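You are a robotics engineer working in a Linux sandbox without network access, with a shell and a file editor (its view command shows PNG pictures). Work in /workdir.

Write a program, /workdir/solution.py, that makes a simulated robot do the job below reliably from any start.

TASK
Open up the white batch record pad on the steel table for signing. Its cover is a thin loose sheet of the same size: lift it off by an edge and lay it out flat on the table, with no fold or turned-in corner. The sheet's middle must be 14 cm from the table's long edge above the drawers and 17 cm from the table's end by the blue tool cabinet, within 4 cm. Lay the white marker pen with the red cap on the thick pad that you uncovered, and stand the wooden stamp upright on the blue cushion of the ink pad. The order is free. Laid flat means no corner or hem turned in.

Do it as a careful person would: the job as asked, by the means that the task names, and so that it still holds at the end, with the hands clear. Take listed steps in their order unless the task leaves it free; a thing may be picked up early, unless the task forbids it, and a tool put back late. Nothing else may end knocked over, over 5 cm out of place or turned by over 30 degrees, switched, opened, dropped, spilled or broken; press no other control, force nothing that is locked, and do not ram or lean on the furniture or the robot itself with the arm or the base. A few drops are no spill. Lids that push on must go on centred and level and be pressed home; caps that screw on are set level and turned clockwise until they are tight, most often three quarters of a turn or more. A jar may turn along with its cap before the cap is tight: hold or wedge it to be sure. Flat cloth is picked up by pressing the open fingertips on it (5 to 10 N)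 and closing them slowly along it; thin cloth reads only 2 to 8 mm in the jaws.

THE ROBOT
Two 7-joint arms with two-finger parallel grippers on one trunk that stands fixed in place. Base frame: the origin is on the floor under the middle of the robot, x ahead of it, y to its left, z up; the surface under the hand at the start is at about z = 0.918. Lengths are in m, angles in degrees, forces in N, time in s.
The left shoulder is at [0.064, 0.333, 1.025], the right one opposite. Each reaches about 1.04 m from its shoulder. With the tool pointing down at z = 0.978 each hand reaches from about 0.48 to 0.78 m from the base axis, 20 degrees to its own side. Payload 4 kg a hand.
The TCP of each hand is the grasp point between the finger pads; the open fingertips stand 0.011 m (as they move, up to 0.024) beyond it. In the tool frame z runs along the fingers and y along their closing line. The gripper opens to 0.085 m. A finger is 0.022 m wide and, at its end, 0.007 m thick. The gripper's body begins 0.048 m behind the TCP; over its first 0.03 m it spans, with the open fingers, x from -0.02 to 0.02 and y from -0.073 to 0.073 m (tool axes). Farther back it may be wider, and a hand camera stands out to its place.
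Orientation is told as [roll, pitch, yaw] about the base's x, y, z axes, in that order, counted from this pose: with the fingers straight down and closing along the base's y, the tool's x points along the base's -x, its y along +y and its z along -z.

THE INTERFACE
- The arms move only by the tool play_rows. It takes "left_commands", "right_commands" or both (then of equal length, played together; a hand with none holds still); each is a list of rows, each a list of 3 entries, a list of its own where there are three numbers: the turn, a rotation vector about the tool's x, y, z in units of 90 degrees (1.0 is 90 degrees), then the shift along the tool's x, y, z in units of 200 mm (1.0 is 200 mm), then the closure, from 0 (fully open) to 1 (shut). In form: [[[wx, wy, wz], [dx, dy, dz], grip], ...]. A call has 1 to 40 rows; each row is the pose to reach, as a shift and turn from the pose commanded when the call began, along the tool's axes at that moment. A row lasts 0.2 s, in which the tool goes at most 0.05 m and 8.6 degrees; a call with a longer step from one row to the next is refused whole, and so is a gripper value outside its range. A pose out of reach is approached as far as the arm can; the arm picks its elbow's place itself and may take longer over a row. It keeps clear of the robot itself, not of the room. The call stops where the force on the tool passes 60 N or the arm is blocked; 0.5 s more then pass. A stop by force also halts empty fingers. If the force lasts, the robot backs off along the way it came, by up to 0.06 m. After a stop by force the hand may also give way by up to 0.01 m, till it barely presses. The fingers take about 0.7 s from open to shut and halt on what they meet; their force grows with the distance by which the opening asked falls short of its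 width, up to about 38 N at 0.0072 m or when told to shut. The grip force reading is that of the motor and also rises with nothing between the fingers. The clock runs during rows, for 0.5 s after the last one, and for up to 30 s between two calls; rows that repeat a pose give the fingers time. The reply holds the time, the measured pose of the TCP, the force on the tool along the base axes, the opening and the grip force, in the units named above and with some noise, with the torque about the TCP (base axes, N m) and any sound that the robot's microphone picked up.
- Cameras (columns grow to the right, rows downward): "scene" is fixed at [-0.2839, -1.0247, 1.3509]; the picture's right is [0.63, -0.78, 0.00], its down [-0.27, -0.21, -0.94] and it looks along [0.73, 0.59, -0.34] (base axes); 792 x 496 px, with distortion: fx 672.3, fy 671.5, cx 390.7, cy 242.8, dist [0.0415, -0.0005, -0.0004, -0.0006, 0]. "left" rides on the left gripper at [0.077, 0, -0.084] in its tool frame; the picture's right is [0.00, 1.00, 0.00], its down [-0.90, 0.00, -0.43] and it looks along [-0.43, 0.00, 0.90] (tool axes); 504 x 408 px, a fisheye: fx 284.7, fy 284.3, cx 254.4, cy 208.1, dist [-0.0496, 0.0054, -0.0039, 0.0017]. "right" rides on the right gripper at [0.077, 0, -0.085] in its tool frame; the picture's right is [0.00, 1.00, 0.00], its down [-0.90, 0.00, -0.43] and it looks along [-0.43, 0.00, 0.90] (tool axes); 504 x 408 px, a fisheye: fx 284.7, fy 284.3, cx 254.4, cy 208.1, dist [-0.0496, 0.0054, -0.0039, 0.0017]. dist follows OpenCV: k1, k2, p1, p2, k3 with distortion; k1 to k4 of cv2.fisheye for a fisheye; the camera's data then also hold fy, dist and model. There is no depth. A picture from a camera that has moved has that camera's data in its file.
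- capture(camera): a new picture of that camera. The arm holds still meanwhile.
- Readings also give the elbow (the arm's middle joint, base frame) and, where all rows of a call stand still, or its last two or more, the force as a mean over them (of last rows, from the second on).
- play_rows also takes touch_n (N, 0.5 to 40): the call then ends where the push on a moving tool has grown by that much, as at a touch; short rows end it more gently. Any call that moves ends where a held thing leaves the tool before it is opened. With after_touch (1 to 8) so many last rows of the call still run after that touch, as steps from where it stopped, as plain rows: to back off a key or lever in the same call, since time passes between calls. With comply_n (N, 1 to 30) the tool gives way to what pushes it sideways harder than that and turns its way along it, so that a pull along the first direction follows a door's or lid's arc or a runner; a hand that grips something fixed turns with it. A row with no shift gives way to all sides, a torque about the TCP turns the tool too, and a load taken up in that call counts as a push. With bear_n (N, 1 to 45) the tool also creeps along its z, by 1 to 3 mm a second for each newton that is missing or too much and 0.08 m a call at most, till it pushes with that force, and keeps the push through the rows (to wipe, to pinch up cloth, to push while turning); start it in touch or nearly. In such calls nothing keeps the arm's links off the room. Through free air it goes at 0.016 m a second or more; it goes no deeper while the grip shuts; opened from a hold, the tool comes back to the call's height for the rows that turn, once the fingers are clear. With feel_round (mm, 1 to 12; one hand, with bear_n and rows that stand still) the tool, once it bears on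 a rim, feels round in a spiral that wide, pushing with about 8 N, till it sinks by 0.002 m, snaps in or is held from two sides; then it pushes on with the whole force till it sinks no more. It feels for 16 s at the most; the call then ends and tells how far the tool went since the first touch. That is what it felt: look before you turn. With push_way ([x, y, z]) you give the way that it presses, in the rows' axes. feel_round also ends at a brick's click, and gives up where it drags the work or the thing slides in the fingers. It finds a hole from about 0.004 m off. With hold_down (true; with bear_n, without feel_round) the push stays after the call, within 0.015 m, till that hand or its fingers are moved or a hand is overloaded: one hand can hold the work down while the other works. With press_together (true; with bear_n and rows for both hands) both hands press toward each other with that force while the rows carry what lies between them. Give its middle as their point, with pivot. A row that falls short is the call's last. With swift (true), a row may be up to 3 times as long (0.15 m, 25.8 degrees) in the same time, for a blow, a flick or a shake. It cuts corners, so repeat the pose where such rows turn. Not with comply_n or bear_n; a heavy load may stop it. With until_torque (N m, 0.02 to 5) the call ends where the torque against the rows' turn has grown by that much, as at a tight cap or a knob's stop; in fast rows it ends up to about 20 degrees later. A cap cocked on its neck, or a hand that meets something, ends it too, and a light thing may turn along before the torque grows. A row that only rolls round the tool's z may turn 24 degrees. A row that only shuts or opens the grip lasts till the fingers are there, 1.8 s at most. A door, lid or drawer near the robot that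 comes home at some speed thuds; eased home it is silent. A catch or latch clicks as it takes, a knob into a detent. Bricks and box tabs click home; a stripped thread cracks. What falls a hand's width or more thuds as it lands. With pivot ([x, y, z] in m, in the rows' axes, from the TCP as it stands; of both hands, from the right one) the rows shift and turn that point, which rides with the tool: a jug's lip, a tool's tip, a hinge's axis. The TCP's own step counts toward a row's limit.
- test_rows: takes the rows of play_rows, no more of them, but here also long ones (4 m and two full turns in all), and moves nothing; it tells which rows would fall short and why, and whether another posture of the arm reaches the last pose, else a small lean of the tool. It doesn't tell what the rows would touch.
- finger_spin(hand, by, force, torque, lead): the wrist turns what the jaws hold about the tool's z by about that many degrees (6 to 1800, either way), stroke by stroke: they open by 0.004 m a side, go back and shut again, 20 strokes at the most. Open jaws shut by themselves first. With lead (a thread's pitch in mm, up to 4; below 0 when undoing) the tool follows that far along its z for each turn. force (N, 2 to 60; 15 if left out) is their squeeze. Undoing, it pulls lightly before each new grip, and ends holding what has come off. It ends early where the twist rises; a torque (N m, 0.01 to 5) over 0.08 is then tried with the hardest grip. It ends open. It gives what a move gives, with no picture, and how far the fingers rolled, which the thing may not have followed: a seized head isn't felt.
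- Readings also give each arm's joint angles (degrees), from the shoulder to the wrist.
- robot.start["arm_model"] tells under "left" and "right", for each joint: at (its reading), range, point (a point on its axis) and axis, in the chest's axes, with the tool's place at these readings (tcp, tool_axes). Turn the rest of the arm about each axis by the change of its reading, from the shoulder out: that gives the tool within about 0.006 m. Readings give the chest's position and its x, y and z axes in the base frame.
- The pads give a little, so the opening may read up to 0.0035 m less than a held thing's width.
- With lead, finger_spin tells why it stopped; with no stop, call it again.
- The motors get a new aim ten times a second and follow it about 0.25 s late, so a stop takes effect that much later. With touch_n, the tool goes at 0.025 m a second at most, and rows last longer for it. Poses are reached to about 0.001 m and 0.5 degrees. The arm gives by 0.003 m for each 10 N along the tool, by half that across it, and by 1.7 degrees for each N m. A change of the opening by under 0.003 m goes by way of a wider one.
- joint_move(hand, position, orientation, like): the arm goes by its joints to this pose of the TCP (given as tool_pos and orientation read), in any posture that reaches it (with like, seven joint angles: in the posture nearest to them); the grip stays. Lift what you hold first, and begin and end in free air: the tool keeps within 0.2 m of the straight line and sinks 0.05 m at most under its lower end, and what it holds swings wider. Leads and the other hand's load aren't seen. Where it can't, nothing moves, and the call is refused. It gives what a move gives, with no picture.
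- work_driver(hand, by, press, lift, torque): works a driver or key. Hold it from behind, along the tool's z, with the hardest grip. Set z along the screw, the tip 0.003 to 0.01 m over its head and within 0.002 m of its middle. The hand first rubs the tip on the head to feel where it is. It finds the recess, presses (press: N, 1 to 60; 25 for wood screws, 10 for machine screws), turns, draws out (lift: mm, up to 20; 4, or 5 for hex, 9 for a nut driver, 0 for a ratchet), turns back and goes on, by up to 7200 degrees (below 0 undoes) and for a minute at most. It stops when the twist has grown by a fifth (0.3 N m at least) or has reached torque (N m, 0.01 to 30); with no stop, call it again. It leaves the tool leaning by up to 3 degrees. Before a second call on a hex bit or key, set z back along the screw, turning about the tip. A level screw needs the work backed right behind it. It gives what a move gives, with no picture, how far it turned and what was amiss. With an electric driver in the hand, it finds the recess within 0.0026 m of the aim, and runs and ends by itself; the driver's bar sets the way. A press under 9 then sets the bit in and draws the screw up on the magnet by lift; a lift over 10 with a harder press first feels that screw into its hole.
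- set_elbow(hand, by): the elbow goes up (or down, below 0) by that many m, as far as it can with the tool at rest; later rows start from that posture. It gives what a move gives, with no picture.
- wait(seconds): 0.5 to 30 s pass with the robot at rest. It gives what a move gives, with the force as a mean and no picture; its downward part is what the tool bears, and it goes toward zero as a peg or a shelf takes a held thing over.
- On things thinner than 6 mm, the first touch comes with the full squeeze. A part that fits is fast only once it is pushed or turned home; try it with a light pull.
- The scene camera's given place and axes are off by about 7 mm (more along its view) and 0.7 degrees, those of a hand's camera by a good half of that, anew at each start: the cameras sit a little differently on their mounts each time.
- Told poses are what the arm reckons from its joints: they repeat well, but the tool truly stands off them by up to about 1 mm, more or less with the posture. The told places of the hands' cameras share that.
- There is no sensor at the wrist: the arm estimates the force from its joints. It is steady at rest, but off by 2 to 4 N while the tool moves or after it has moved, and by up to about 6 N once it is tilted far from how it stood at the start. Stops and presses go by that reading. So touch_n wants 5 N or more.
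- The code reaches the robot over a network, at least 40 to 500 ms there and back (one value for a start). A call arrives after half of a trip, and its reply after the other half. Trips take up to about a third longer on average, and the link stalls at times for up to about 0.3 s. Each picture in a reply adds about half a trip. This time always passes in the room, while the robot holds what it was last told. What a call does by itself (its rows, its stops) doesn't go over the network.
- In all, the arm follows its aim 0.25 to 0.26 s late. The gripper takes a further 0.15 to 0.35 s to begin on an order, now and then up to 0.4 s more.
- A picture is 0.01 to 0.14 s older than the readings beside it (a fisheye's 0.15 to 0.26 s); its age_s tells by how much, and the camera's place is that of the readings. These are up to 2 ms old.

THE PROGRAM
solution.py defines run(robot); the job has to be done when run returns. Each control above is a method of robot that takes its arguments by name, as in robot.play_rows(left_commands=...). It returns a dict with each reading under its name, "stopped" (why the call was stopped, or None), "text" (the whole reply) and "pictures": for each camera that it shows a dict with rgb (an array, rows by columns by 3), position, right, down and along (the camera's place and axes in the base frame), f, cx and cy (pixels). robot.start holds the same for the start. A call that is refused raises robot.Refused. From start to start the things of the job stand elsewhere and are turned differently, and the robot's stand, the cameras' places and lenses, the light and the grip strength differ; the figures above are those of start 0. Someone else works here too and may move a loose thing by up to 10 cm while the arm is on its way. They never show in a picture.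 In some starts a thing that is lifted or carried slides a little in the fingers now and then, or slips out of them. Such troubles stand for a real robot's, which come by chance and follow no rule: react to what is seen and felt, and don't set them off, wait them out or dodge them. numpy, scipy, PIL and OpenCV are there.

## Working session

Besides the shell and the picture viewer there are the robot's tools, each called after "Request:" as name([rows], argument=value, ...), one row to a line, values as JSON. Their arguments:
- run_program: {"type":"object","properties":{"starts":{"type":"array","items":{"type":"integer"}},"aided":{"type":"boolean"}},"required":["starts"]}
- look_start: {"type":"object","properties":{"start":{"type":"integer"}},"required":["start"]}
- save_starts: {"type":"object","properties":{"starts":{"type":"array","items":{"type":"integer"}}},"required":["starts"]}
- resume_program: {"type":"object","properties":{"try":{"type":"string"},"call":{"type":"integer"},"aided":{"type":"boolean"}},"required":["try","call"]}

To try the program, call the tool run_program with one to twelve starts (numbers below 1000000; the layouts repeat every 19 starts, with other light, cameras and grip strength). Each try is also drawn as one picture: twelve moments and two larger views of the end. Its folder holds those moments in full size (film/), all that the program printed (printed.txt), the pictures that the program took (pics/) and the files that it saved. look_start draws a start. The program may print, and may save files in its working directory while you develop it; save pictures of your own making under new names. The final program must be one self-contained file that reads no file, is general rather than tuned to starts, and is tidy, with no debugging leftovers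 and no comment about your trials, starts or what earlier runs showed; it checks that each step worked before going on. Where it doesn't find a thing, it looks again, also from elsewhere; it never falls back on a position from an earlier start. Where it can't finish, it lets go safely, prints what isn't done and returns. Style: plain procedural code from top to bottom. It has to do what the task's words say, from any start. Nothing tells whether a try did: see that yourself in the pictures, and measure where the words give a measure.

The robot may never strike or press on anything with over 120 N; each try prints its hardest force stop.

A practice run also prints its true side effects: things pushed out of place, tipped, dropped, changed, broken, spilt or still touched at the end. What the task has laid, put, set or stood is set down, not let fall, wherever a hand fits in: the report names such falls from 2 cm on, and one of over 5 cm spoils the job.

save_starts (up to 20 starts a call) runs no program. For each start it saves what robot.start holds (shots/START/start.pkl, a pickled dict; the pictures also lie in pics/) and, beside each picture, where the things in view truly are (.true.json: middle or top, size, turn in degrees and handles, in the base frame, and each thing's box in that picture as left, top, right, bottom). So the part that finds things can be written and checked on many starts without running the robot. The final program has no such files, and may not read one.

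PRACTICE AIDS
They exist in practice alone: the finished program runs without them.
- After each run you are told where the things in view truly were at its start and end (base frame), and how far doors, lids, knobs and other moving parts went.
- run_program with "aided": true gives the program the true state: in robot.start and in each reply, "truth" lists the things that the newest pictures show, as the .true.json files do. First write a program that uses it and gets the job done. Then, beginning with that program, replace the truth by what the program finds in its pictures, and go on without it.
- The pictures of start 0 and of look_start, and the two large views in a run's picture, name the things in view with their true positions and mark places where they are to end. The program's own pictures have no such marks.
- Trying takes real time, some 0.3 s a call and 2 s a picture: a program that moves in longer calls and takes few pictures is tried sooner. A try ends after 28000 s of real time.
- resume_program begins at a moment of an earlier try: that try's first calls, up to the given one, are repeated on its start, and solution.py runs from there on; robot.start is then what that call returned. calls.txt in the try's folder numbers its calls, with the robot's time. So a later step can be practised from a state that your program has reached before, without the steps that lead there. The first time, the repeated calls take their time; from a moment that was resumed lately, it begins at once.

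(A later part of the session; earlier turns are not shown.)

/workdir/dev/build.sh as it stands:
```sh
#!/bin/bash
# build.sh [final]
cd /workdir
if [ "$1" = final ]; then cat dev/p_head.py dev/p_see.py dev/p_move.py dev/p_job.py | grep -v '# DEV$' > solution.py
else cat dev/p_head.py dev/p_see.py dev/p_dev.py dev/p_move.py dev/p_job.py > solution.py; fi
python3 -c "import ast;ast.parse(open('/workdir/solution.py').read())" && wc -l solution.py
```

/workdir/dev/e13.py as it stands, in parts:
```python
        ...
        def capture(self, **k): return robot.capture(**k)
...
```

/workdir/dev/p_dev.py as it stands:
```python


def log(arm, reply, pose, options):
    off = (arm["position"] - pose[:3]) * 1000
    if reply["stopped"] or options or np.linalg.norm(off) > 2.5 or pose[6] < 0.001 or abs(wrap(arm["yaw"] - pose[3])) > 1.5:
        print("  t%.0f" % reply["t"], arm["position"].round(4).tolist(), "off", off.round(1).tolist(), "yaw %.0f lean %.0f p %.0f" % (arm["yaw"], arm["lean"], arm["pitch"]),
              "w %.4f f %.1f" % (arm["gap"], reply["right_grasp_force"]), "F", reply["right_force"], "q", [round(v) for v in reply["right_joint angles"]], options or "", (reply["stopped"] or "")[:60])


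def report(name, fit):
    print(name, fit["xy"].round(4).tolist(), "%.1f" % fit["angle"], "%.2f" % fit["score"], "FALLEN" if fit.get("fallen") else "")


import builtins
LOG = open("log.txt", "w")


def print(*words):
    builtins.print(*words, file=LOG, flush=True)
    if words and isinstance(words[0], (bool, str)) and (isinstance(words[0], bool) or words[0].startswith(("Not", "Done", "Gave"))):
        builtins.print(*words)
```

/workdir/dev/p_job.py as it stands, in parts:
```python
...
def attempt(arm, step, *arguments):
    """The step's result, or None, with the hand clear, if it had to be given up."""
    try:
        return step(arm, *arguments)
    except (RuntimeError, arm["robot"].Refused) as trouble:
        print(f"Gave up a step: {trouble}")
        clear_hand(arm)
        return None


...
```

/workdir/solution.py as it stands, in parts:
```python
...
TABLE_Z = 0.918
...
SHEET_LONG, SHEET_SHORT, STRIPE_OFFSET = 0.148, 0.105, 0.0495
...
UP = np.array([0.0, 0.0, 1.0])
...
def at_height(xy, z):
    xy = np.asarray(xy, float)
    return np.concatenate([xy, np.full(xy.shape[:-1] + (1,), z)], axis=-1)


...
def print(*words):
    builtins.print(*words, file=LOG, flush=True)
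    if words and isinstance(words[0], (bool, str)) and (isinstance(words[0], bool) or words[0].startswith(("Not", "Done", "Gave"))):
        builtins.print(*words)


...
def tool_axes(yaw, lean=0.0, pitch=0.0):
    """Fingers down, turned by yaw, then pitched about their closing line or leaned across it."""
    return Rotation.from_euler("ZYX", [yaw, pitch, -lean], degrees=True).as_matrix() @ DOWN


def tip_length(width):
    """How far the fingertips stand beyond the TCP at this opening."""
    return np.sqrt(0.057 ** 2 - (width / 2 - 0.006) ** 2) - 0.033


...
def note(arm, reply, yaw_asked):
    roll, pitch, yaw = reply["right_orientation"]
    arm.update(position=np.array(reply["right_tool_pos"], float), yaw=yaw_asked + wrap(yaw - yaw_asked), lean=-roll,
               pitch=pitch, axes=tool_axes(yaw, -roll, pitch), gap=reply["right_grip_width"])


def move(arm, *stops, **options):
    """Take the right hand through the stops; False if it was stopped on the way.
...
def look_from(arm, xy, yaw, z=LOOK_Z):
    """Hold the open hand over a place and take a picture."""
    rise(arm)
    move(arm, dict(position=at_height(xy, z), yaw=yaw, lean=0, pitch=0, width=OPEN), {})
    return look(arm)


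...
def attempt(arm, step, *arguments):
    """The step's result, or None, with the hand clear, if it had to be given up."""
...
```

```bash
cd /workdir; for s in 110 112 113 118; do echo "== $s"; awk '/^cover/{n++} n>=3' runs/038_start$s/log.txt | sed -E 's/ off \[[^]]*\]//; s/ q \[[^]]*\]//; s/stopped in row.*/STOP/' | grep -v -E "^(grasp|carry)" | cut -c1-130; done
```

```text
== 110
cover [0.4135, -0.7976] -92.0 0.90 
cushion [0.4703, -0.1139] 147.4 0.96 
stamp [0.6262, -0.179] 132.0 0.94 
stamp [0.6256, -0.179] 132.5 0.94 
  t138 [0.6259, -0.1791, 0.9795] yaw 132 lean 0 p 0 w 0.0547 f 0.0 F [-0.2, 0.4, 0.8] {'touch_n': 6} 
  t139 [0.6257, -0.1791, 0.9801] yaw 132 lean 0 p 0 w 0.0311 f 39.1 F [0.1, 0.3, 1.6]  
  t141 [0.6261, -0.179, 1.0099] yaw 132 lean 0 p 0 w 0.0311 f 39.1 F [0.0, 1.3, -0.8]  
  t144 [0.47, -0.1141, 1.0094] yaw 148 lean -0 p 0 w 0.0311 f 39.0 F [1.0, 1.4, 0.9]  
cushion [0.472, -0.1152] 147.5 0.97 
  t148 [0.4704, -0.114, 0.9941] yaw 148 lean -0 p 0 w 0.0311 f 38.8 F [-0.2, 1.5, 2.6] {'touch_n': 5} STOP
cushion [0.4704, -0.114] 147.6 0.96 
stamp [0.4701, -0.114] 148.5 0.95 
pad [0.4181, -0.5803] 89.7 0.92 
marker [0.367, -0.4331] -154.0 0.93 
marker [0.367, -0.434] -154.0 0.91 
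  t170 [0.3667, -0.4338, 0.9436] yaw 206 lean -0 p -1 w 0.0344 f 0.1 F [0.1, 0.8, 0.9] {'touch_n': 6} 
  t172 [0.3669, -0.4339, 0.9439] yaw 206 lean -0 p -0 w 0.0000 f 29.0 F [0.3, 1.2, 1.4]  
pad [0.4179, -0.5804] 89.7 0.91 
marker [0.4499, -0.4143] -151.8 0.89 
marker [0.4499, -0.4144] -151.9 0.89 
marker [0.4499, -0.4136] -152.2 0.89 
marker [0.4486, -0.4095] -152.3 0.93 
pad [0.4179, -0.5805] 89.8 0.91 
marker [0.4499, -0.4147] -151.8 0.88 
marker [0.4471, -0.4103] -152.5 0.94 
marker [0.4477, -0.4102] -152.5 0.91 
  t202 [0.4476, -0.4094, 0.944] yaw 208 lean -0 p -0 w 0.0344 f 0.1 F [0.7, 0.5, 1.8] {'touch_n': 6} 
  t203 [0.4477, -0.4096, 0.9439] yaw 207 lean -0 p -0 w 0.0167 f 38.7 F [0.4, 1.1, 1.7]  
  t205 [0.4475, -0.4097, 0.9743] yaw 207 lean -0 p -0 w 0.0167 f 38.8 F [0.6, 1.2, 1.1]  
  t208 [0.4187, -0.581, 0.9728] yaw 270 lean -0 p -0 w 0.0167 f 39.2 F [-0.4, 0.5, 0.9]  
pad [0.4184, -0.5806] 89.5 0.90 
  t213 [0.4191, -0.5808, 0.9511] yaw 270 lean -0 p -0 w 0.0167 f 38.8 F [-0.3, 0.2, 2.1] {'touch_n': 5} STOP
pad [0.4178, -0.5805] 89.8 0.87 
marker [0.4169, -0.5762] -90.3 0.94 
cover [0.4145, -0.7975] -91.9 0.89 
  t231 [0.468, -0.1135, 1.0851] yaw 148 lean -0 p 0 w 0.0851 f 0.0 F [0.1, 0.7, 1.1]  
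cushion [0.4703, -0.1144] 147.6 0.96 
stamp [0.47, -0.1145] 148.3 0.95 
pad [0.418, -0.5803] 89.7 0.88 
marker [0.4171, -0.5757] -90.4 0.95 
Done: the cover lies flat in its place
Done: the stamp stands on the cushion
Done: the marker lies on the open pad
== 112
cover [0.3697, -0.7914] -90.2 0.88 
cushion [0.3905, -0.1411] 80.4 0.95 
stamp [0.579, -0.1911] 109.9 0.88 
stamp [0.5937, -0.1886] 113.7 0.95 
stamp [0.594, -0.1891] 114.5 0.95 
  t167 [0.5944, -0.1892, 0.9794] yaw 114 lean 0 p -0 w 0.0551 f 0.0 F [0.5, 0.4, 0.3] {'touch_n': 6} 
  t170 [0.5947, -0.189, 0.9803] yaw 114 lean 0 p -0 w 0.0314 f 42.8 F [0.4, 0.4, 0.2]  
  t171 [0.594, -0.1888, 1.0101] yaw 114 lean 0 p -0 w 0.0314 f 42.4 F [1.0, 1.0, -2.4]  
  t175 [0.3909, -0.1416, 1.0099] yaw 80 lean 0 p -0 w 0.0314 f 42.4 F [0.6, 0.5, -0.7]  
cushion [0.3906, -0.1413] 80.4 0.98 
  t180 [0.3911, -0.1414, 0.9949] yaw 80 lean 0 p -0 w 0.0314 f 42.8 F [-0.3, 0.3, 0.7] {'touch_n': 5} STOP
cushion [0.3907, -0.1416] 80.2 0.96 
stamp [0.3897, -0.1414] 80.5 0.98 
pad [0.3675, -0.5795] 89.4 0.90 
marker [0.472, -0.3998] 58.6 0.94 
marker [0.472, -0.4002] 58.4 0.92 
  t205 [0.4897, -0.3714, 0.9436] yaw 58 lean -0 p 0 w 0.0337 f 0.1 F [0.2, 1.4, 0.5] {'touch_n': 6} 
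  t207 [0.4897, -0.3714, 0.944] yaw 58 lean -0 p 0 w 0.0000 f 36.2 F [0.2, 1.2, 0.6]  
pad [0.3679, -0.5801] 89.3 0.90 
marker [0.4104, -0.3546] 67.1 0.94 
pad [0.3676, -0.5801] 89.4 0.91 
marker [0.4104, -0.3546] 66.8 0.94 
marker [0.4104, -0.3545] 67.0 0.91 
  t235 [0.4112, -0.3551, 0.9432] yaw 67 lean -0 p 0 w 0.0340 f 0.0 F [0.6, 1.2, 1.4] {'touch_n': 6} 
  t237 [0.4113, -0.3551, 0.9434] yaw 67 lean -0 p 0 w 0.0168 f 44.2 F [0.2, 1.1, 1.3]  
  t239 [0.4103, -0.355, 0.974] yaw 67 lean -0 p 0 w 0.0168 f 44.9 F [-0.2, -0.1, -1.0]  
  t243 [0.3674, -0.5804, 0.9727] yaw 89 lean 0 p -0 w 0.0168 f 45.4 F [-0.3, 1.6, -0.5]  
pad [0.3681, -0.5806] 89.6 0.87 
  t248 [0.3683, -0.5802, 0.9507] yaw 89 lean 0 p -0 w 0.0168 f 44.0 F [-0.5, 1.0, 1.7] {'touch_n': 5} STOP
pad [0.368, -0.5802] 89.4 0.87 
marker [0.3666, -0.5793] 89.1 0.92 
cover [0.3694, -0.7912] -90.3 0.88 
cushion [0.3907, -0.1413] 80.4 0.96 
stamp [0.3897, -0.1414] 81.0 0.97 
pad [0.3679, -0.5803] 89.4 0.86 
marker [0.3667, -0.5798] 88.9 0.93 
Done: the cover lies flat in its place
Done: the stamp stands on the cushion
Done: the marker lies on the open pad
== 113
cover [0.3687, -0.7984] -91.5 0.90 
cushion [0.3217, -0.2694] 157.7 0.96 
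stamp [0.5991, -0.3256] 32.1 0.97 
stamp [0.599, -0.3253] 32.0 0.95 
  t140 [0.599, -0.326, 0.98] yaw 212 lean 0 p 0 w 0.0553 f 0.0 F [-0.4, 1.1, -1.2] {'touch_n': 6} 
  t142 [0.599, -0.3259, 0.9804] yaw 212 lean 0 p 0 w 0.0312 f 40.8 F [-0.2, 0.8, -1.3]  
  t143 [0.5993, -0.3259, 1.0103] yaw 212 lean 0 p 0 w 0.0312 f 40.6 F [-0.3, 1.5, -0.5]  
  t147 [0.4142, -0.2878, 1.01] yaw 176 lean 0 p 0 w 0.0000 f 33.3 F [-1.1, 0.3, -0.5]  STOP
  t148 [0.4147, -0.288, 1.0891] yaw 176 lean 0 p 0 w 0.0000 f 33.5 F [-0.2, -0.6, 0.1]  
cushion [0.3216, -0.2688] 157.6 0.96 
stamp [0.4167, -0.2922] -60.2 0.94 FALLEN
stamp [0.417, -0.2908] -60.3 0.98 FALLEN
cushion [0.3216, -0.2691] 157.7 0.96 
stamp [0.4167, -0.2921] -61.1 0.94 FALLEN
stamp [0.4179, -0.2909] -61.1 0.99 FALLEN
stamp [0.4178, -0.291] -61.2 0.99 FALLEN
  t176 [0.4181, -0.2911, 0.9453] yaw 299 lean 0 p -0 w 0.0481 f 0.0 F [0.3, -0.3, -1.2] {'touch_n': 6} 
  t177 [0.418, -0.291, 0.9456] yaw 299 lean 0 p -0 w 0.0312 f 41.3 F [-0.9, -0.7, -0.7]  
  t179 [0.4178, -0.2912, 0.9753] yaw 299 lean 0 p -0 w 0.0312 f 41.0 F [-1.1, 1.6, -1.1]  
  t181 [0.3212, -0.2687, 0.9756] yaw 265 lean 0 p 0 w 0.0312 f 40.9 F [-0.2, 0.8, -2.0]  
  t185 [0.322, -0.2695, 1.0166] yaw 266 lean -1 p 78 w 0.0312 f 40.8 F [-1.0, 1.8, 2.3]  
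  t189 [0.3222, -0.2688, 0.9953] yaw 265 lean 0 p 78 w 0.0312 f 40.7 F [-1.9, 0.8, 2.2] {'touch_n': 5} STOP
cushion [0.3217, -0.2699] 157.9 0.97 
stamp [0.3205, -0.2655] -2.9 0.97 
stamp [0.3211, -0.2653] -3.2 0.97 
stamp [0.3206, -0.2654] -2.7 0.94 
  t207 [0.3209, -0.2657, 0.9943] yaw 177 lean 0 p 0 w 0.0557 f 0.1 F [0.8, 1.2, -0.5] {'touch_n': 6} 
  t209 [0.3209, -0.2657, 0.9946] yaw 177 lean -0 p 0 w 0.0312 f 41.1 F [0.3, 0.1, -0.3]  
  t210 [0.321, -0.2661, 1.0243] yaw 177 lean 0 p 0 w 0.0312 f 40.4 F [-0.8, 0.6, -2.6]  
  t212 [0.3223, -0.2696, 1.0249] yaw 158 lean 0 p 0 w 0.0312 f 41.3 F [-0.8, 0.6, -1.2]  
cushion [0.3221, -0.2694] 157.8 0.97 
  t217 [0.3224, -0.2698, 0.9945] yaw 158 lean 0 p 0 w 0.0312 f 40.9 F [-0.1, 0.6, -0.4] {'touch_n': 5} STOP
cushion [0.3219, -0.2695] 157.9 0.96 
stamp [0.3225, -0.271] -22.0 0.95 
pad [0.3696, -0.5821] 89.4 0.91 
marker [0.2745, -0.417] -127.7 0.93 
marker [0.274, -0.418] -127.9 0.90 
  t238 [0.2811, -0.4094, 0.9435] yaw 232 lean -1 p 0 w 0.0336 f 0.0 F [-0.5, 0.1, -1.3] {'touch_n': 6} 
  t240 [0.2811, -0.4092, 0.9434] yaw 232 lean -1 p 0 w 0.0163 f 40.8 F [0.4, 0.3, -1.2]  
  t242 [0.2822, -0.4096, 0.9737] yaw 232 lean -0 p 0 w 0.0163 f 40.8 F [-0.2, -0.3, -1.4]  
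  t246 [0.3696, -0.5701, 0.9733] yaw 270 lean -0 p 0 w 0.0163 f 40.8 F [-2.0, 1.2, -1.2]  
pad [0.3691, -0.5819] 89.5 0.92 
  t250 [0.3696, -0.5699, 0.9503] yaw 270 lean -0 p 0 w 0.0163 f 40.7 F [-0.9, 1.2, -0.3] {'touch_n': 5} STOP
pad [0.3697, -0.5818] 89.6 0.89 
marker [0.3687, -0.5773] -90.9 0.94 
cover [0.3686, -0.7986] -91.8 0.90 
cushion [0.3218, -0.2691] 157.9 0.96 
stamp [0.3227, -0.2707] -22.6 0.95 
pad [0.3696, -0.582] 89.5 0.88 
marker [0.3685, -0.577] -90.9 0.94 
Done: the cover lies flat in its place
Done: the stamp stands on the cushion
Done: the marker lies on the open pad
== 118
cover [0.4246, -0.7947] -89.0 0.90 
cushion [0.4511, -0.251] -11.0 0.96 
  t136 [0.6933, -0.2925, 1.0867] yaw 194 lean 0 p 0 w 0.0853 f 0.0 F [-1.8, 1.3, -0.4]  
stamp [0.7009, -0.2931] 16.0 0.98 
stamp [0.7011, -0.2935] 17.2 0.98 
  t143 [0.7016, -0.2939, 0.9792] yaw 197 lean 0 p 0 w 0.0553 f 0.0 F [-0.9, 1.1, 1.1] {'touch_n': 6} 
  t144 [0.7016, -0.2936, 0.9799] yaw 197 lean 0 p 0 w 0.0312 f 40.8 F [-1.7, 2.0, 2.0]  
  t146 [0.7014, -0.2935, 1.0089] yaw 197 lean 0 p 0 w 0.0312 f 40.9 F [-0.3, 0.7, -0.2]  
  t151 [0.4515, -0.2501, 1.01] yaw 169 lean -0 p 0 w 0.0312 f 40.8 F [-0.5, 2.1, -1.2]  
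cushion [0.4522, -0.2514] -10.9 0.98 
  t155 [0.4519, -0.2504, 0.9936] yaw 169 lean -0 p 0 w 0.0312 f 40.4 F [-0.8, -0.1, 1.0] {'touch_n': 5} STOP
cushion [0.4518, -0.2507] -11.0 0.96 
stamp [0.4511, -0.25] -10.1 0.95 
pad [0.4207, -0.5797] 89.7 0.92 
marker [0.3204, -0.4318] -79.4 0.94 
marker [0.3199, -0.4301] -79.3 0.91 
  t174 [0.3201, -0.4305, 0.9438] yaw 101 lean 0 p -0 w 0.0335 f 0.1 F [-1.3, -1.1, 1.5] {'touch_n': 6} 
  t176 [0.3201, -0.4305, 0.9439] yaw 101 lean 0 p -0 w 0.0000 f 32.9 F [-1.6, -1.5, 1.4]  
pad [0.4209, -0.5804] 89.7 0.92 
marker [0.3713, -0.4093] -79.3 0.90 
marker [0.3705, -0.4054] -79.3 0.94 
pad [0.4208, -0.5796] 89.8 0.92 
marker [0.3716, -0.4087] -79.4 0.90 
marker [0.3704, -0.4051] -79.7 0.94 
marker [0.3702, -0.4052] -79.4 0.91 
  t199 [0.3703, -0.4057, 0.9439] yaw 100 lean -0 p -0 w 0.0340 f 0.1 F [0.9, -0.5, 1.3] {'touch_n': 6} 
  t201 [0.3702, -0.4056, 0.9438] yaw 100 lean -0 p -0 w 0.0168 f 41.0 F [1.0, -0.4, 1.2]  
  t203 [0.3699, -0.4051, 0.9743] yaw 100 lean -0 p -0 w 0.0168 f 41.2 F [0.9, 0.5, -0.1]  
  t206 [0.4209, -0.5803, 0.9737] yaw 90 lean 0 p -0 w 0.0168 f 41.2 F [-0.4, 1.3, 1.3]  
pad [0.4202, -0.5793] 90.2 0.88 
  t211 [0.4205, -0.5801, 0.9509] yaw 90 lean 0 p -0 w 0.0168 f 41.3 F [-1.3, 0.5, 1.9] {'touch_n': 5} STOP
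pad [0.421, -0.5795] 89.9 0.88 
marker [0.4218, -0.5788] -90.3 0.93 
cover [0.4245, -0.7948] -88.9 0.90 
cushion [0.4514, -0.2511] -11.0 0.96 
stamp [0.4512, -0.2504] -10.0 0.95 
pad [0.4208, -0.5804] 89.7 0.87 
marker [0.4216, -0.5795] -90.3 0.93 
Done: the cover lies flat in its place
Done: the stamp stands on the cushion
Done: the marker lies on the open pad
```

```bash
cd /workdir; sed -n 44,66p runs/038_start105/calls.txt | cut -c1-100; head -12 runs/038_start105/log.txt | cut -c1-200; cat dev/e18.py | head -50
```

```text
44 72.3 s play_rows
45 74.8 s play_rows
46 76.8 s play_rows
47 78.7 s play_rows
48 82.2 s play_rows
49 83.9 s play_rows
50 85.5 s play_rows
51 86.5 s play_rows
52 86.6 s capture
53 88.6 s play_rows
54 90.1 s joint_move
55 91.4 s play_rows
56 94.5 s play_rows
57 97.7 s play_rows
58 99.5 s play_rows
59 101.1 s play_rows
60 102.3 s play_rows
61 104.3 s play_rows
62 110.3 s play_rows
63 115.1 s play_rows
64 117.9 s play_rows
65 119.3 s play_rows
66 121.7 s play_rows
pad [0.4204, -0.5354] -90.4 0.88 
calib [ 4.218e-01 -5.308e-01 -5.100e-03 -2.000e-04  5.500e-03] [ 0.1 -0.2 -0.1  0.2  0.1 -0.  -0.1  0. ]
goal {'xy': array([ 0.4237807 , -0.74683573]), 'angle': np.float64(-90.0)}
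goal {'xy': array([ 0.42422403, -0.75081441]), 'angle': np.float64(-89.0)}
ink pad [0.4814, -0.1491] 174.7 0.95 
stamp [0.3792, -0.2829] 27.0 0.97 
marker [0.3164, -0.3521] 85.6 0.95 
cover [0.421, -0.5308] -90.2 0.91 
overhang None
  t72 [0.4207, -0.5308, 0.9595] off [-0.3, -0.0, 0.8] yaw 90 lean -0 p 0 w 0.0000 f 35.5 F [-0.3, 1.9, -0.6] q [-25, 19, 6, 100, -2, 61, -59]  
  t75 [0.4218, -0.5309, 0.9499] off [1.1, -0.1, 9.2] yaw 90 lean -0 p 0 w 0.0000 f 35.9 F [-0.6, 0.0, 0.5] q [-25, 20, 6, 101, -2, 59, -59] {'touch_n': 5} stopped in row 10 (right hand): the force on 
  t77 [0.421, -0.5304, 0.9553] off [-0.8, 0.5, -0.6] yaw 90 lean -0 p 0 w 0.0000 f 35.3 F [-1.2, 0.7, -0.9] q [-24, 19, 6, 101, -2, 60, -59]  

def run(robot):
    say = builtins.print
    arm = dict(robot=robot, width=OPEN, camera_shift=np.zeros(3))
    note(arm, robot.start, 200)
    def truth(name="rubber stamp"):
        r = robot.capture(camera="right")
        t = [t for t in r["truth"] if t["name"] == name]
        return t[0] if t else None
    box = at_height(grid(np.array([0.62, -0.6]), 0, (0.105, 0.17), 0.01).reshape(-1, 2), TABLE_Z + 0.055)
    scene = dict(obstacles=box, cushion=dict(xy=np.array([0.321, -0.268]), angle=-22), pad=dict(xy=np.array([0.37, -0.58]), angle=90))
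    rise(arm)
    for across, spot, turn in CASES:
        t = truth()
        xy = np.array(t["centre"][:2]); yaw = min(wrist_yaws(t["yaw"] + across), key=lambda y: abs(y - 220))
        z = t["centre"][2] + 0.023
        move(arm, dict(position=at_height(xy, LOOK_Z), yaw=yaw, width=0.055), dict(position=at_height(xy, z), step=0.015), {})
        move(arm, dict(width=0), {})
        move(arm, dict(position=at_height(xy, 1.02), step=0.015), dict(position=at_height([0.44, -0.3], 1.02), yaw=265, step=0.02), dict(pitch=65), dict(position=at_height([0.44, -0.3], 0.985)), {})
        touch_down(arm, 0.96, 0)
        let_go(arm, STAMP)
        look_from(arm, [0.44, -0.28], 90)
        t = truth(); say("laid", t["centre"], t["tilt"], t["handles"])
        if turn is not None:
            k = np.array(t["handles"][0][:2])
            move(arm, dict(position=at_height(k, LOOK_Z), width=0.05), dict(position=at_height(k, TABLE_Z + 0.027), step=0.015), {})
            move(arm, dict(width=0), {})
            move(arm, dict(position=at_height(k, TABLE_Z + 0.05), step=0.015), dict(position=at_height(spot, TABLE_Z + 0.05), yaw=turn, step=0.02), dict(position=at_height(spot, TABLE_Z + 0.028), step=0.008), {})
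            let_go(arm, STAMP)
            t = truth(); say("turned", t and (t["centre"], t["tilt"], t["handles"]))
        scene["stamp"] = dict(xy=arm["position"][:2].copy(), angle=0)
        done = stand_stamp(arm, scene)
        t = truth(); say(done, t["centre"], t["tilt"], t["yaw"])
```

```bash
cd /workdir; cat > dev/e21.py <<'E'

def run(robot):
    say = builtins.print
    arm = dict(robot=robot, width=0, camera_shift=np.array([-0.0051, -0.0002, 0.0055]))
    note(arm, robot.start, 90)
    def truth(name="batch record sheet"):
        r = robot.capture(camera="right")
        t = [t for t in r["truth"] if t["name"] == name]
        return t[0] if t else None
    yaw, ahead = 90, np.array([1.0, 0, 0])
    def lower_tip():
        return arm["position"] + arm["axes"] @ [0, arm["width"] / 2, tip_length(arm["width"])]
    def lower_tip_at(place, lean, width, **pace):
        reach = tool_axes(yaw, lean) @ [0, width / 2, tip_length(width)]
        return dict(position=place - reach, yaw=yaw, lean=lean, width=width, **pace)
    goal = dict(xy=np.array([0.424, -0.749]))
    scene = dict(cover=goal, goal=goal, lifted=True, pad=dict(xy=np.array([0.421, -0.5308]), angle=90.0))
    end = at_height(goal["xy"], TABLE_Z + 0.02) - (SHEET_SHORT / 2 - 0.003) * ahead
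    a = lower_tip() + 0.022 * ahead + 0.074 * UP
    b = end + 0.035 * ahead + 0.095 * UP
    move(arm, lower_tip_at(a, 55, 0, step=0.008), lower_tip_at(a + FRACTION * (b - a), 55, 0, step=0.012))
    move(arm, dict(width=0.008), {}, {})
    lower = arm["position"] - 0.004 * UP
    move(arm, dict(width=0.008), dict(position=lower, rows=2), dict(position=lower - 0.022 * ahead, rows=4),
         dict(position=lower - 0.022 * ahead + 0.05 * UP, rows=3))
    look_from(arm, [0.42, -0.65], 90)
    t = truth(); say("dropped", t and (t["centre"], t["own_corners"]))
    say(attempt(arm, open_pad, scene))
E
(cat solution.py dev/e21.py; echo "FRACTION = 0.3") > /tmp/s.py; cp /tmp/s.py solution.py
```

```text
(no output)
```

Request:
resume_program(try="038_start105", call=61, aided=true)

```text
start 105: the program ran to its end; ended at 143 s after 20 calls; force stops 0; side effects: none; picture: runs/039_start105/film.png
truly, at the start (base frame, m): batch record sheet middle [0.42, -0.53, 0.925], its own corners [[0.368, -0.456, 0.925], [0.368, -0.604, 0.925], [0.473, -0.604, 0.925], [0.473, -0.456, 0.925]], 100% lying open; steel table top [0.52, -0.02, 0.918], turned 0.0 degrees; marker pen middle [0.315, -0.35, 0.927], turned 86.0 degrees; batch record pad middle [0.42, -0.53, 0.921], turned 90.0 degrees; rubber stamp middle [0.377, -0.281, 0.957], turned -153.0 degrees; ink pad top [0.481, -0.142, 0.932], turned -6.0 degrees; ink pad middle [0.485, -0.106, 0.926], turned -6.0 degrees; gold cap middle [0.61, -0.04, 1.007], turned -103.0 degrees; stop button middle [0.607, -0.48, 0.982], slid to -0.0 (shut 0.0, open 0.004); jog button middle [0.607, -0.545, 0.982], slid to -0.0 (shut 0.0, open 0.004); gold cap middle [0.621, 0.08, 1.007], turned -75.0 degrees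; sample bottle middle [0.61, -0.04, 0.964], turned -103.0 degrees; start button middle [0.607, -0.415, 0.982], slid to -0.0 (shut 0.0, open 0.004); counter reset button middle [0.607, -0.61, 0.982], slid to -0.0 (shut 0.0, open 0.004); reject bottle middle [0.621, 0.08, 0.964], turned -75.0 degrees; carton belt switch middle [0.609, -0.67, 0.986], turned to 0.0 degrees (shut 0.0, open 90.0)
truly, at the end (base frame, m): batch record sheet middle [0.424, -0.749, 0.919], its own corners [[0.359, -0.686, 0.918], [0.385, -0.831, 0.918], [0.489, -0.813, 0.918], [0.463, -0.667, 0.918]], 100% lying open; steel table top [0.52, -0.02, 0.918], turned 0.0 degrees; marker pen middle [0.315, -0.35, 0.927], turned 86.0 degrees; batch record pad middle [0.419, -0.53, 0.921], turned 90.0 degrees; rubber stamp middle [0.377, -0.281, 0.957], turned -153.0 degrees; ink pad top [0.481, -0.142, 0.932], turned -6.0 degrees; emergency stop middle [0.619, -0.79, 1.005], slid to 0.0 (shut 0.0, open 0.008); carton belt switch middle [0.609, -0.67, 0.986], turned to 0.0 degrees (shut 0.0, open 90.0); counter reset button middle [0.607, -0.61, 0.982], slid to -0.0 (shut 0.0, open 0.004); main switch middle [0.695, -0.79, 0.985], turned to 90.0 degrees (shut 0.0, open 90.0); jog button middle [0.607, -0.545, 0.982], slid to -0.0 (shut 0.0, open 0.004); stop button middle [0.607, -0.48, 0.982], slid to -0.0 (shut 0.0, open 0.004); gold cap middle [0.596, 0.471, 1.011], turned -89.0 degrees; direction switch middle [0.695, -0.515, 0.986], turned to 0.0 degrees (shut 0.0, open 90.0); white bottle middle [0.612, 0.321, 0.964], turned -114.0 degrees; start button middle [0.607, -0.415, 0.982], slid to -0.0 (shut 0.0, open 0.004)
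truly, parts that move: stop button slides from 0 (shut) to 4 (open) mm: -0 at the start, -0 to -0 on the way, -0 at the end; jog button slides from 0 (shut) to 4 (open) mm: -0 at the start, -0 to -0 on the way, -0 at the end; start button slides from 0 (shut) to 4 (open) mm: -0 at the start, -0 to -0 on the way, -0 at the end; counter reset button slides from 0 (shut) to 4 (open) mm: -0 at the start, -0 to -0 on the way, -0 at the end; carton belt switch turns from 0 (shut) to 90 (open) degrees: 0 at the start, 0 to 0 on the way, 0 at the end; direction switch turns from 0 (shut) to 90 (open) degrees: 0 at the start, 0 to 0 on the way, 0 at the end; speed dial turns from 0 (shut) to 90 (open) degrees: 45 at the start, 45 to 45 on the way, 45 at the end; emergency stop slides from 0 (shut) to 8 (open) mm: 0 at the start, 0 to 0 on the way, 0 at the end
dropped ([0.411, -0.625, 0.923], [[0.347, -0.561, 0.924], [0.372, -0.706, 0.918], [0.475, -0.689, 0.918], [0.45, -0.543, 0.925]])
True
```

```bash
cd /workdir; ls runs | tail -3; sed -E 's/ off \[[^]]*\]//; s/ q \[[^]]*\]//; s/stopped in row.*/STOP/' runs/039_start105/log.txt | cut -c1-150; tail -3 solution.py
```

```text
038_start113
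038_start118
039_start105
  t108 [0.376, -0.6183, 1.0466] yaw 90 lean 55 p -0 w 0.0011 f 43.8 F [-0.4, 1.2, 0.5]  
cover [0.4117, -0.6236] -80.2 0.87 
cover [0.4111, -0.6239] -80.7 0.89 
  t122 [0.4121, -0.6246, 0.9514] yaw 90 lean -0 p -0 w 0.0000 f 35.3 F [-0.8, 0.5, 0.8]  
  t124 [0.4125, -0.625, 0.943] yaw 90 lean -0 p -0 w 0.0000 f 35.0 F [-0.2, 0.4, 1.9] {'touch_n': 5} STOP
  t126 [0.4123, -0.6249, 0.9487] yaw 90 lean -0 p -0 w 0.0000 f 34.8 F [-0.4, 0.1, -0.2]  
  t128 [0.4122, -0.6248, 0.9429] yaw 90 lean -0 p -0 w 0.0000 f 35.2 F [-0.3, 0.4, 1.5] {'touch_n': 5} STOP
  t136 [0.4222, -0.7371, 0.9429] yaw 90 lean -0 p -0 w 0.0000 f 34.6 F [-0.2, -0.3, 0.4] {'bear_n': 3} 
  t138 [0.4247, -0.7488, 0.9429] yaw 90 lean -0 p 0 w 0.0000 f 35.4 F [-1.2, 2.4, 3.3] {'bear_n': 3} 
  t140 [0.4242, -0.7495, 0.9605] yaw 90 lean -0 p 0 w 0.0000 f 35.3 F [-1.8, 0.3, -0.1]  
  t142 [0.4242, -0.7488, 1.0883] yaw 90 lean -0 p -0 w 0.0000 f 35.6 F [-0.6, 0.6, 0.5]  
cover [0.4241, -0.7508] -80.1 0.89 
    t = truth(); say("dropped", t and (t["centre"], t["own_corners"]))
    say(attempt(arm, open_pad, scene))
FRACTION = 0.3
```

View /workdir/runs/039_start105/film.png

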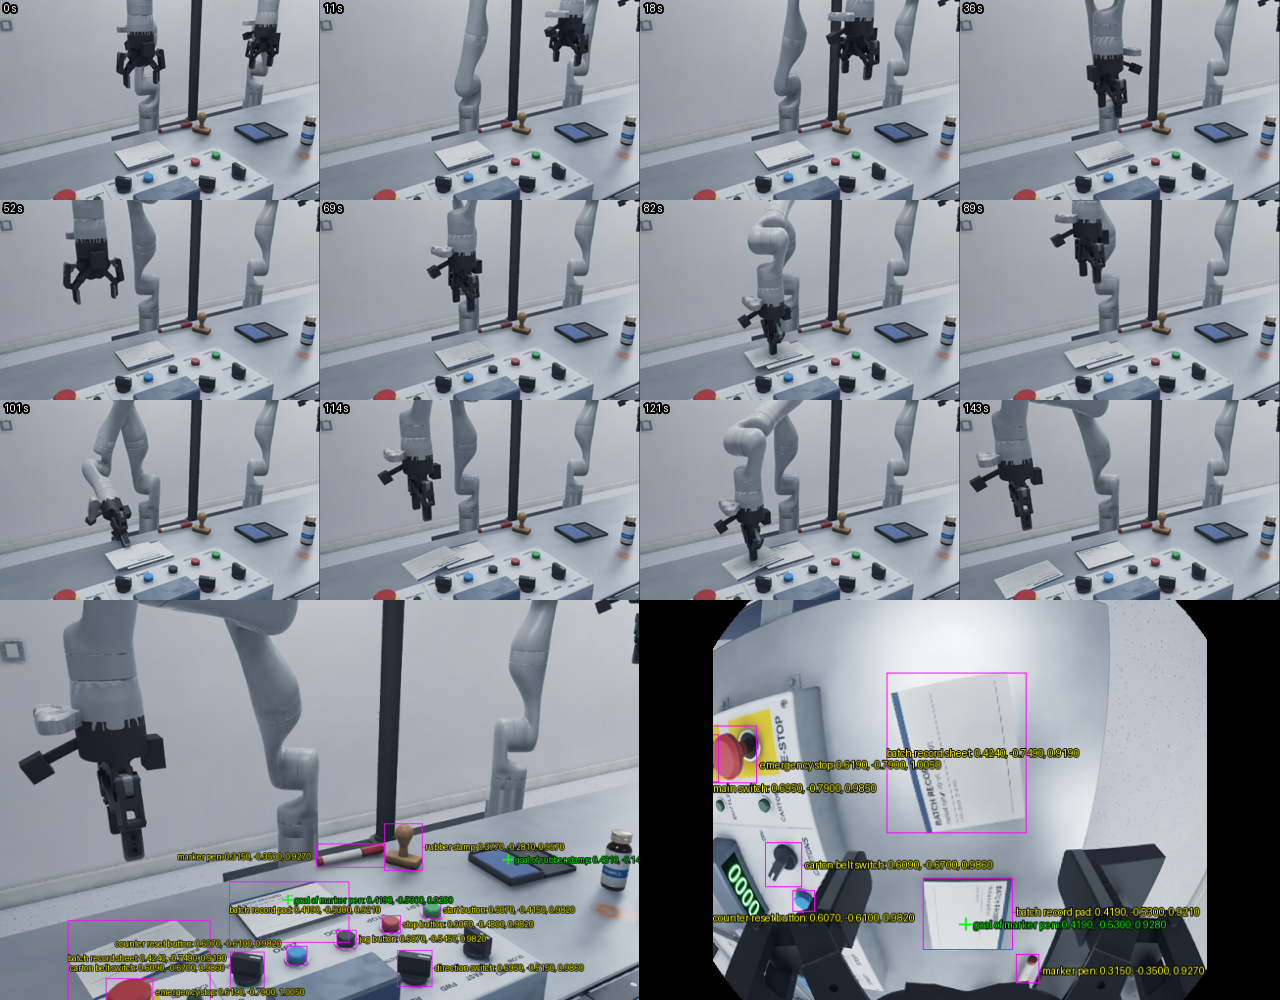

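```bash
cd /workdir; sed -i 's/^FRACTION = 0.3/FRACTION = 0.0/' solution.py; tail -1 solution.py
```

```text
FRACTION = 0.0
```

Request:
resume_program(try="038_start105", call=61, aided=true)

```text
start 105: the program ran to its end; ended at 172 s after 34 calls; force stops 0; side effects: none; picture: runs/040_start105/film.png
truly, at the start (base frame, m): batch record sheet middle [0.42, -0.53, 0.925], its own corners [[0.368, -0.456, 0.925], [0.368, -0.604, 0.925], [0.473, -0.604, 0.925], [0.473, -0.456, 0.925]], 100% lying open; steel table top [0.52, -0.02, 0.918], turned 0.0 degrees; marker pen middle [0.315, -0.35, 0.927], turned 86.0 degrees; batch record pad middle [0.42, -0.53, 0.921], turned 90.0 degrees; rubber stamp middle [0.377, -0.281, 0.957], turned -153.0 degrees; ink pad top [0.481, -0.142, 0.932], turned -6.0 degrees; ink pad middle [0.485, -0.106, 0.926], turned -6.0 degrees; gold cap middle [0.61, -0.04, 1.007], turned -103.0 degrees; stop button middle [0.607, -0.48, 0.982], slid to -0.0 (shut 0.0, open 0.004); jog button middle [0.607, -0.545, 0.982], slid to -0.0 (shut 0.0, open 0.004); gold cap middle [0.621, 0.08, 1.007], turned -75.0 degrees; sample bottle middle [0.61, -0.04, 0.964], turned -103.0 degrees; start button middle [0.607, -0.415, 0.982], slid to -0.0 (shut 0.0, open 0.004); counter reset button middle [0.607, -0.61, 0.982], slid to -0.0 (shut 0.0, open 0.004); reject bottle middle [0.621, 0.08, 0.964], turned -75.0 degrees; carton belt switch middle [0.609, -0.67, 0.986], turned to 0.0 degrees (shut 0.0, open 90.0)
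truly, at the end (base frame, m): batch record sheet middle [0.425, -0.747, 0.919], its own corners [[0.375, -0.671, 0.918], [0.369, -0.819, 0.918], [0.474, -0.823, 0.918], [0.48, -0.675, 0.918]], 100% lying open; steel table top [0.52, -0.02, 0.918], turned 0.0 degrees; marker pen middle [0.315, -0.35, 0.927], turned 86.0 degrees; batch record pad middle [0.418, -0.53, 0.921], turned 90.0 degrees; rubber stamp middle [0.377, -0.281, 0.957], turned -153.0 degrees; ink pad top [0.481, -0.142, 0.932], turned -6.0 degrees; emergency stop middle [0.619, -0.79, 1.005], slid to 0.0 (shut 0.0, open 0.008); carton belt switch middle [0.609, -0.67, 0.986], turned to 0.0 degrees (shut 0.0, open 90.0); counter reset button middle [0.607, -0.61, 0.982], slid to -0.0 (shut 0.0, open 0.004); main switch middle [0.695, -0.79, 0.985], turned to 90.0 degrees (shut 0.0, open 90.0); jog button middle [0.607, -0.545, 0.982], slid to -0.0 (shut 0.0, open 0.004); gold cap middle [0.612, 0.321, 1.007], turned -114.0 degrees; stop button middle [0.607, -0.48, 0.982], slid to -0.0 (shut 0.0, open 0.004); gold cap middle [0.63, 0.209, 1.007], turned -99.0 degrees; gold cap middle [0.596, 0.471, 1.011], turned -89.0 degrees; direction switch middle [0.695, -0.515, 0.986], turned to 0.0 degrees (shut 0.0, open 90.0)
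truly, parts that move: stop button slides from 0 (shut) to 4 (open) mm: -0 at the start, -0 to -0 on the way, -0 at the end; jog button slides from 0 (shut) to 4 (open) mm: -0 at the start, -0 to -0 on the way, -0 at the end; start button slides from 0 (shut) to 4 (open) mm: -0 at the start, -0 to -0 on the way, -0 at the end; counter reset button slides from 0 (shut) to 4 (open) mm: -0 at the start, -0 to -0 on the way, -0 at the end; carton belt switch turns from 0 (shut) to 90 (open) degrees: 0 at the start, 0 to 0 on the way, 0 at the end; right table drawer slides from 0 (shut) to 300 (open) mm: 0 at the start, 0 to 0 on the way, 0 at the end; direction switch turns from 0 (shut) to 90 (open) degrees: 0 at the start, 0 to 0 on the way, 0 at the end; emergency stop slides from 0 (shut) to 8 (open) mm: 0 at the start, 0 to 0 on the way, 0 at the end
dropped ([0.407, -0.555, 0.925], [[0.358, -0.478, 0.925], [0.351, -0.626, 0.924], [0.456, -0.631, 0.925], [0.463, -0.483, 0.925]])
True
```

```bash
cd /workdir
python3 - <<'E'
p='dev/p_job.py'; s=open(p).read()
old='    except (RuntimeError, arm["robot"].Refused) as trouble:\n'
assert s.count(old)==1
open(p,'w').write(s.replace(old,'    except Exception as trouble:\n'))
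E
dev/build.sh final
grep -n -E "print\(|open\(|DEV|truth|import |log\(|report\(" solution.py
echo; grep -n "#" solution.py | grep -v -- "-----"
echo; awk 'length>120' solution.py | wc -l
python3 - <<'E'
import ast,builtins,re
src=open('/workdir/solution.py').read(); t=ast.parse(src)
top=[n.name for n in t.body if isinstance(n,ast.FunctionDef)]+[x.id for n in t.body if isinstance(n,ast.Assign) for tg in n.targets for x in ast.walk(tg) if isinstance(x,ast.Name)]
loads=[n.id for n in ast.walk(t) if isinstance(n,ast.Name) and isinstance(n.ctx,ast.Load)]
print('unused top-level:',[n for n in top if n not in loads])
for f in [n for n in t.body if isinstance(n,ast.FunctionDef)]:
    st={n.id for n in ast.walk(f) if isinstance(n,ast.Name) and isinstance(n.ctx,ast.Store)}|{a.arg for n in ast.walk(f) if isinstance(n,ast.arguments) for a in n.args+n.kwonlyargs+[x for x in (n.vararg,n.kwarg) if x]}|{n.name for n in ast.walk(f) if isinstance(n,(ast.FunctionDef,ast.ExceptHandler)) and n is not f and n.name}
    ld={n.id for n in ast.walk(f) if isinstance(n,ast.Name) and isinstance(n.ctx,ast.Load)}
    un=st-ld-{'_'}; und=ld-st-set(top)-set(dir(builtins))-{'np','cv2','minimize','Rotation'}
    if un or und: print(f.name,'unused',un,'undefined',und)
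E
```

```text
856 solution.py
7:import cv2
8:import numpy as np
9:from scipy.optimize import minimize
10:from scipy.spatial.transform import Rotation
90:    shade = np.log(even[..., 0] + 20)
94:    view["grey"] = np.log(even.mean(axis=2) + 20)
838:        print(f"Gave up a step: {trouble}")
856:        print(f"{'Done' if done else 'Not done'}: {words}")

18:OVERHANG, ASIDE = 0.014, 0.03  # how far the cover is eased toward the robot and to its right
22:# How the stamp can rest: its spin about its own axis, the tilt of that axis and the height of its knob.
26:# Flat patterns in mm, along and across the thing: half the window, then boxes with their strength.
32:# What the open fingers hide of a hand picture: one half of it, in focal lengths from its centre.
272:    if fallen:  # the side of the block, which then faces up, bears a label
557:    # A first touch settles the sheet, so that the fingertips then bear on it alone.
578:    # The lower fingertip comes down on the table before the edge and slides under it; the hand then leans further.
594:    # The cover hangs clear of the pad on its way; its far edge lands first and the hand backs off as it sinks.
635:# How a thing is taken: its half length and thickness, the TCP's height over its foot for the last
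636:# look and for the grip, the opening on the way in, and the shifts along it that the grip may have.
676:    if kind is FALLEN_STAMP:  # its sole must point away from the camera
848:    # The second round finds each thing in its place, or puts it right.

0
unused top-level: ['run']
```

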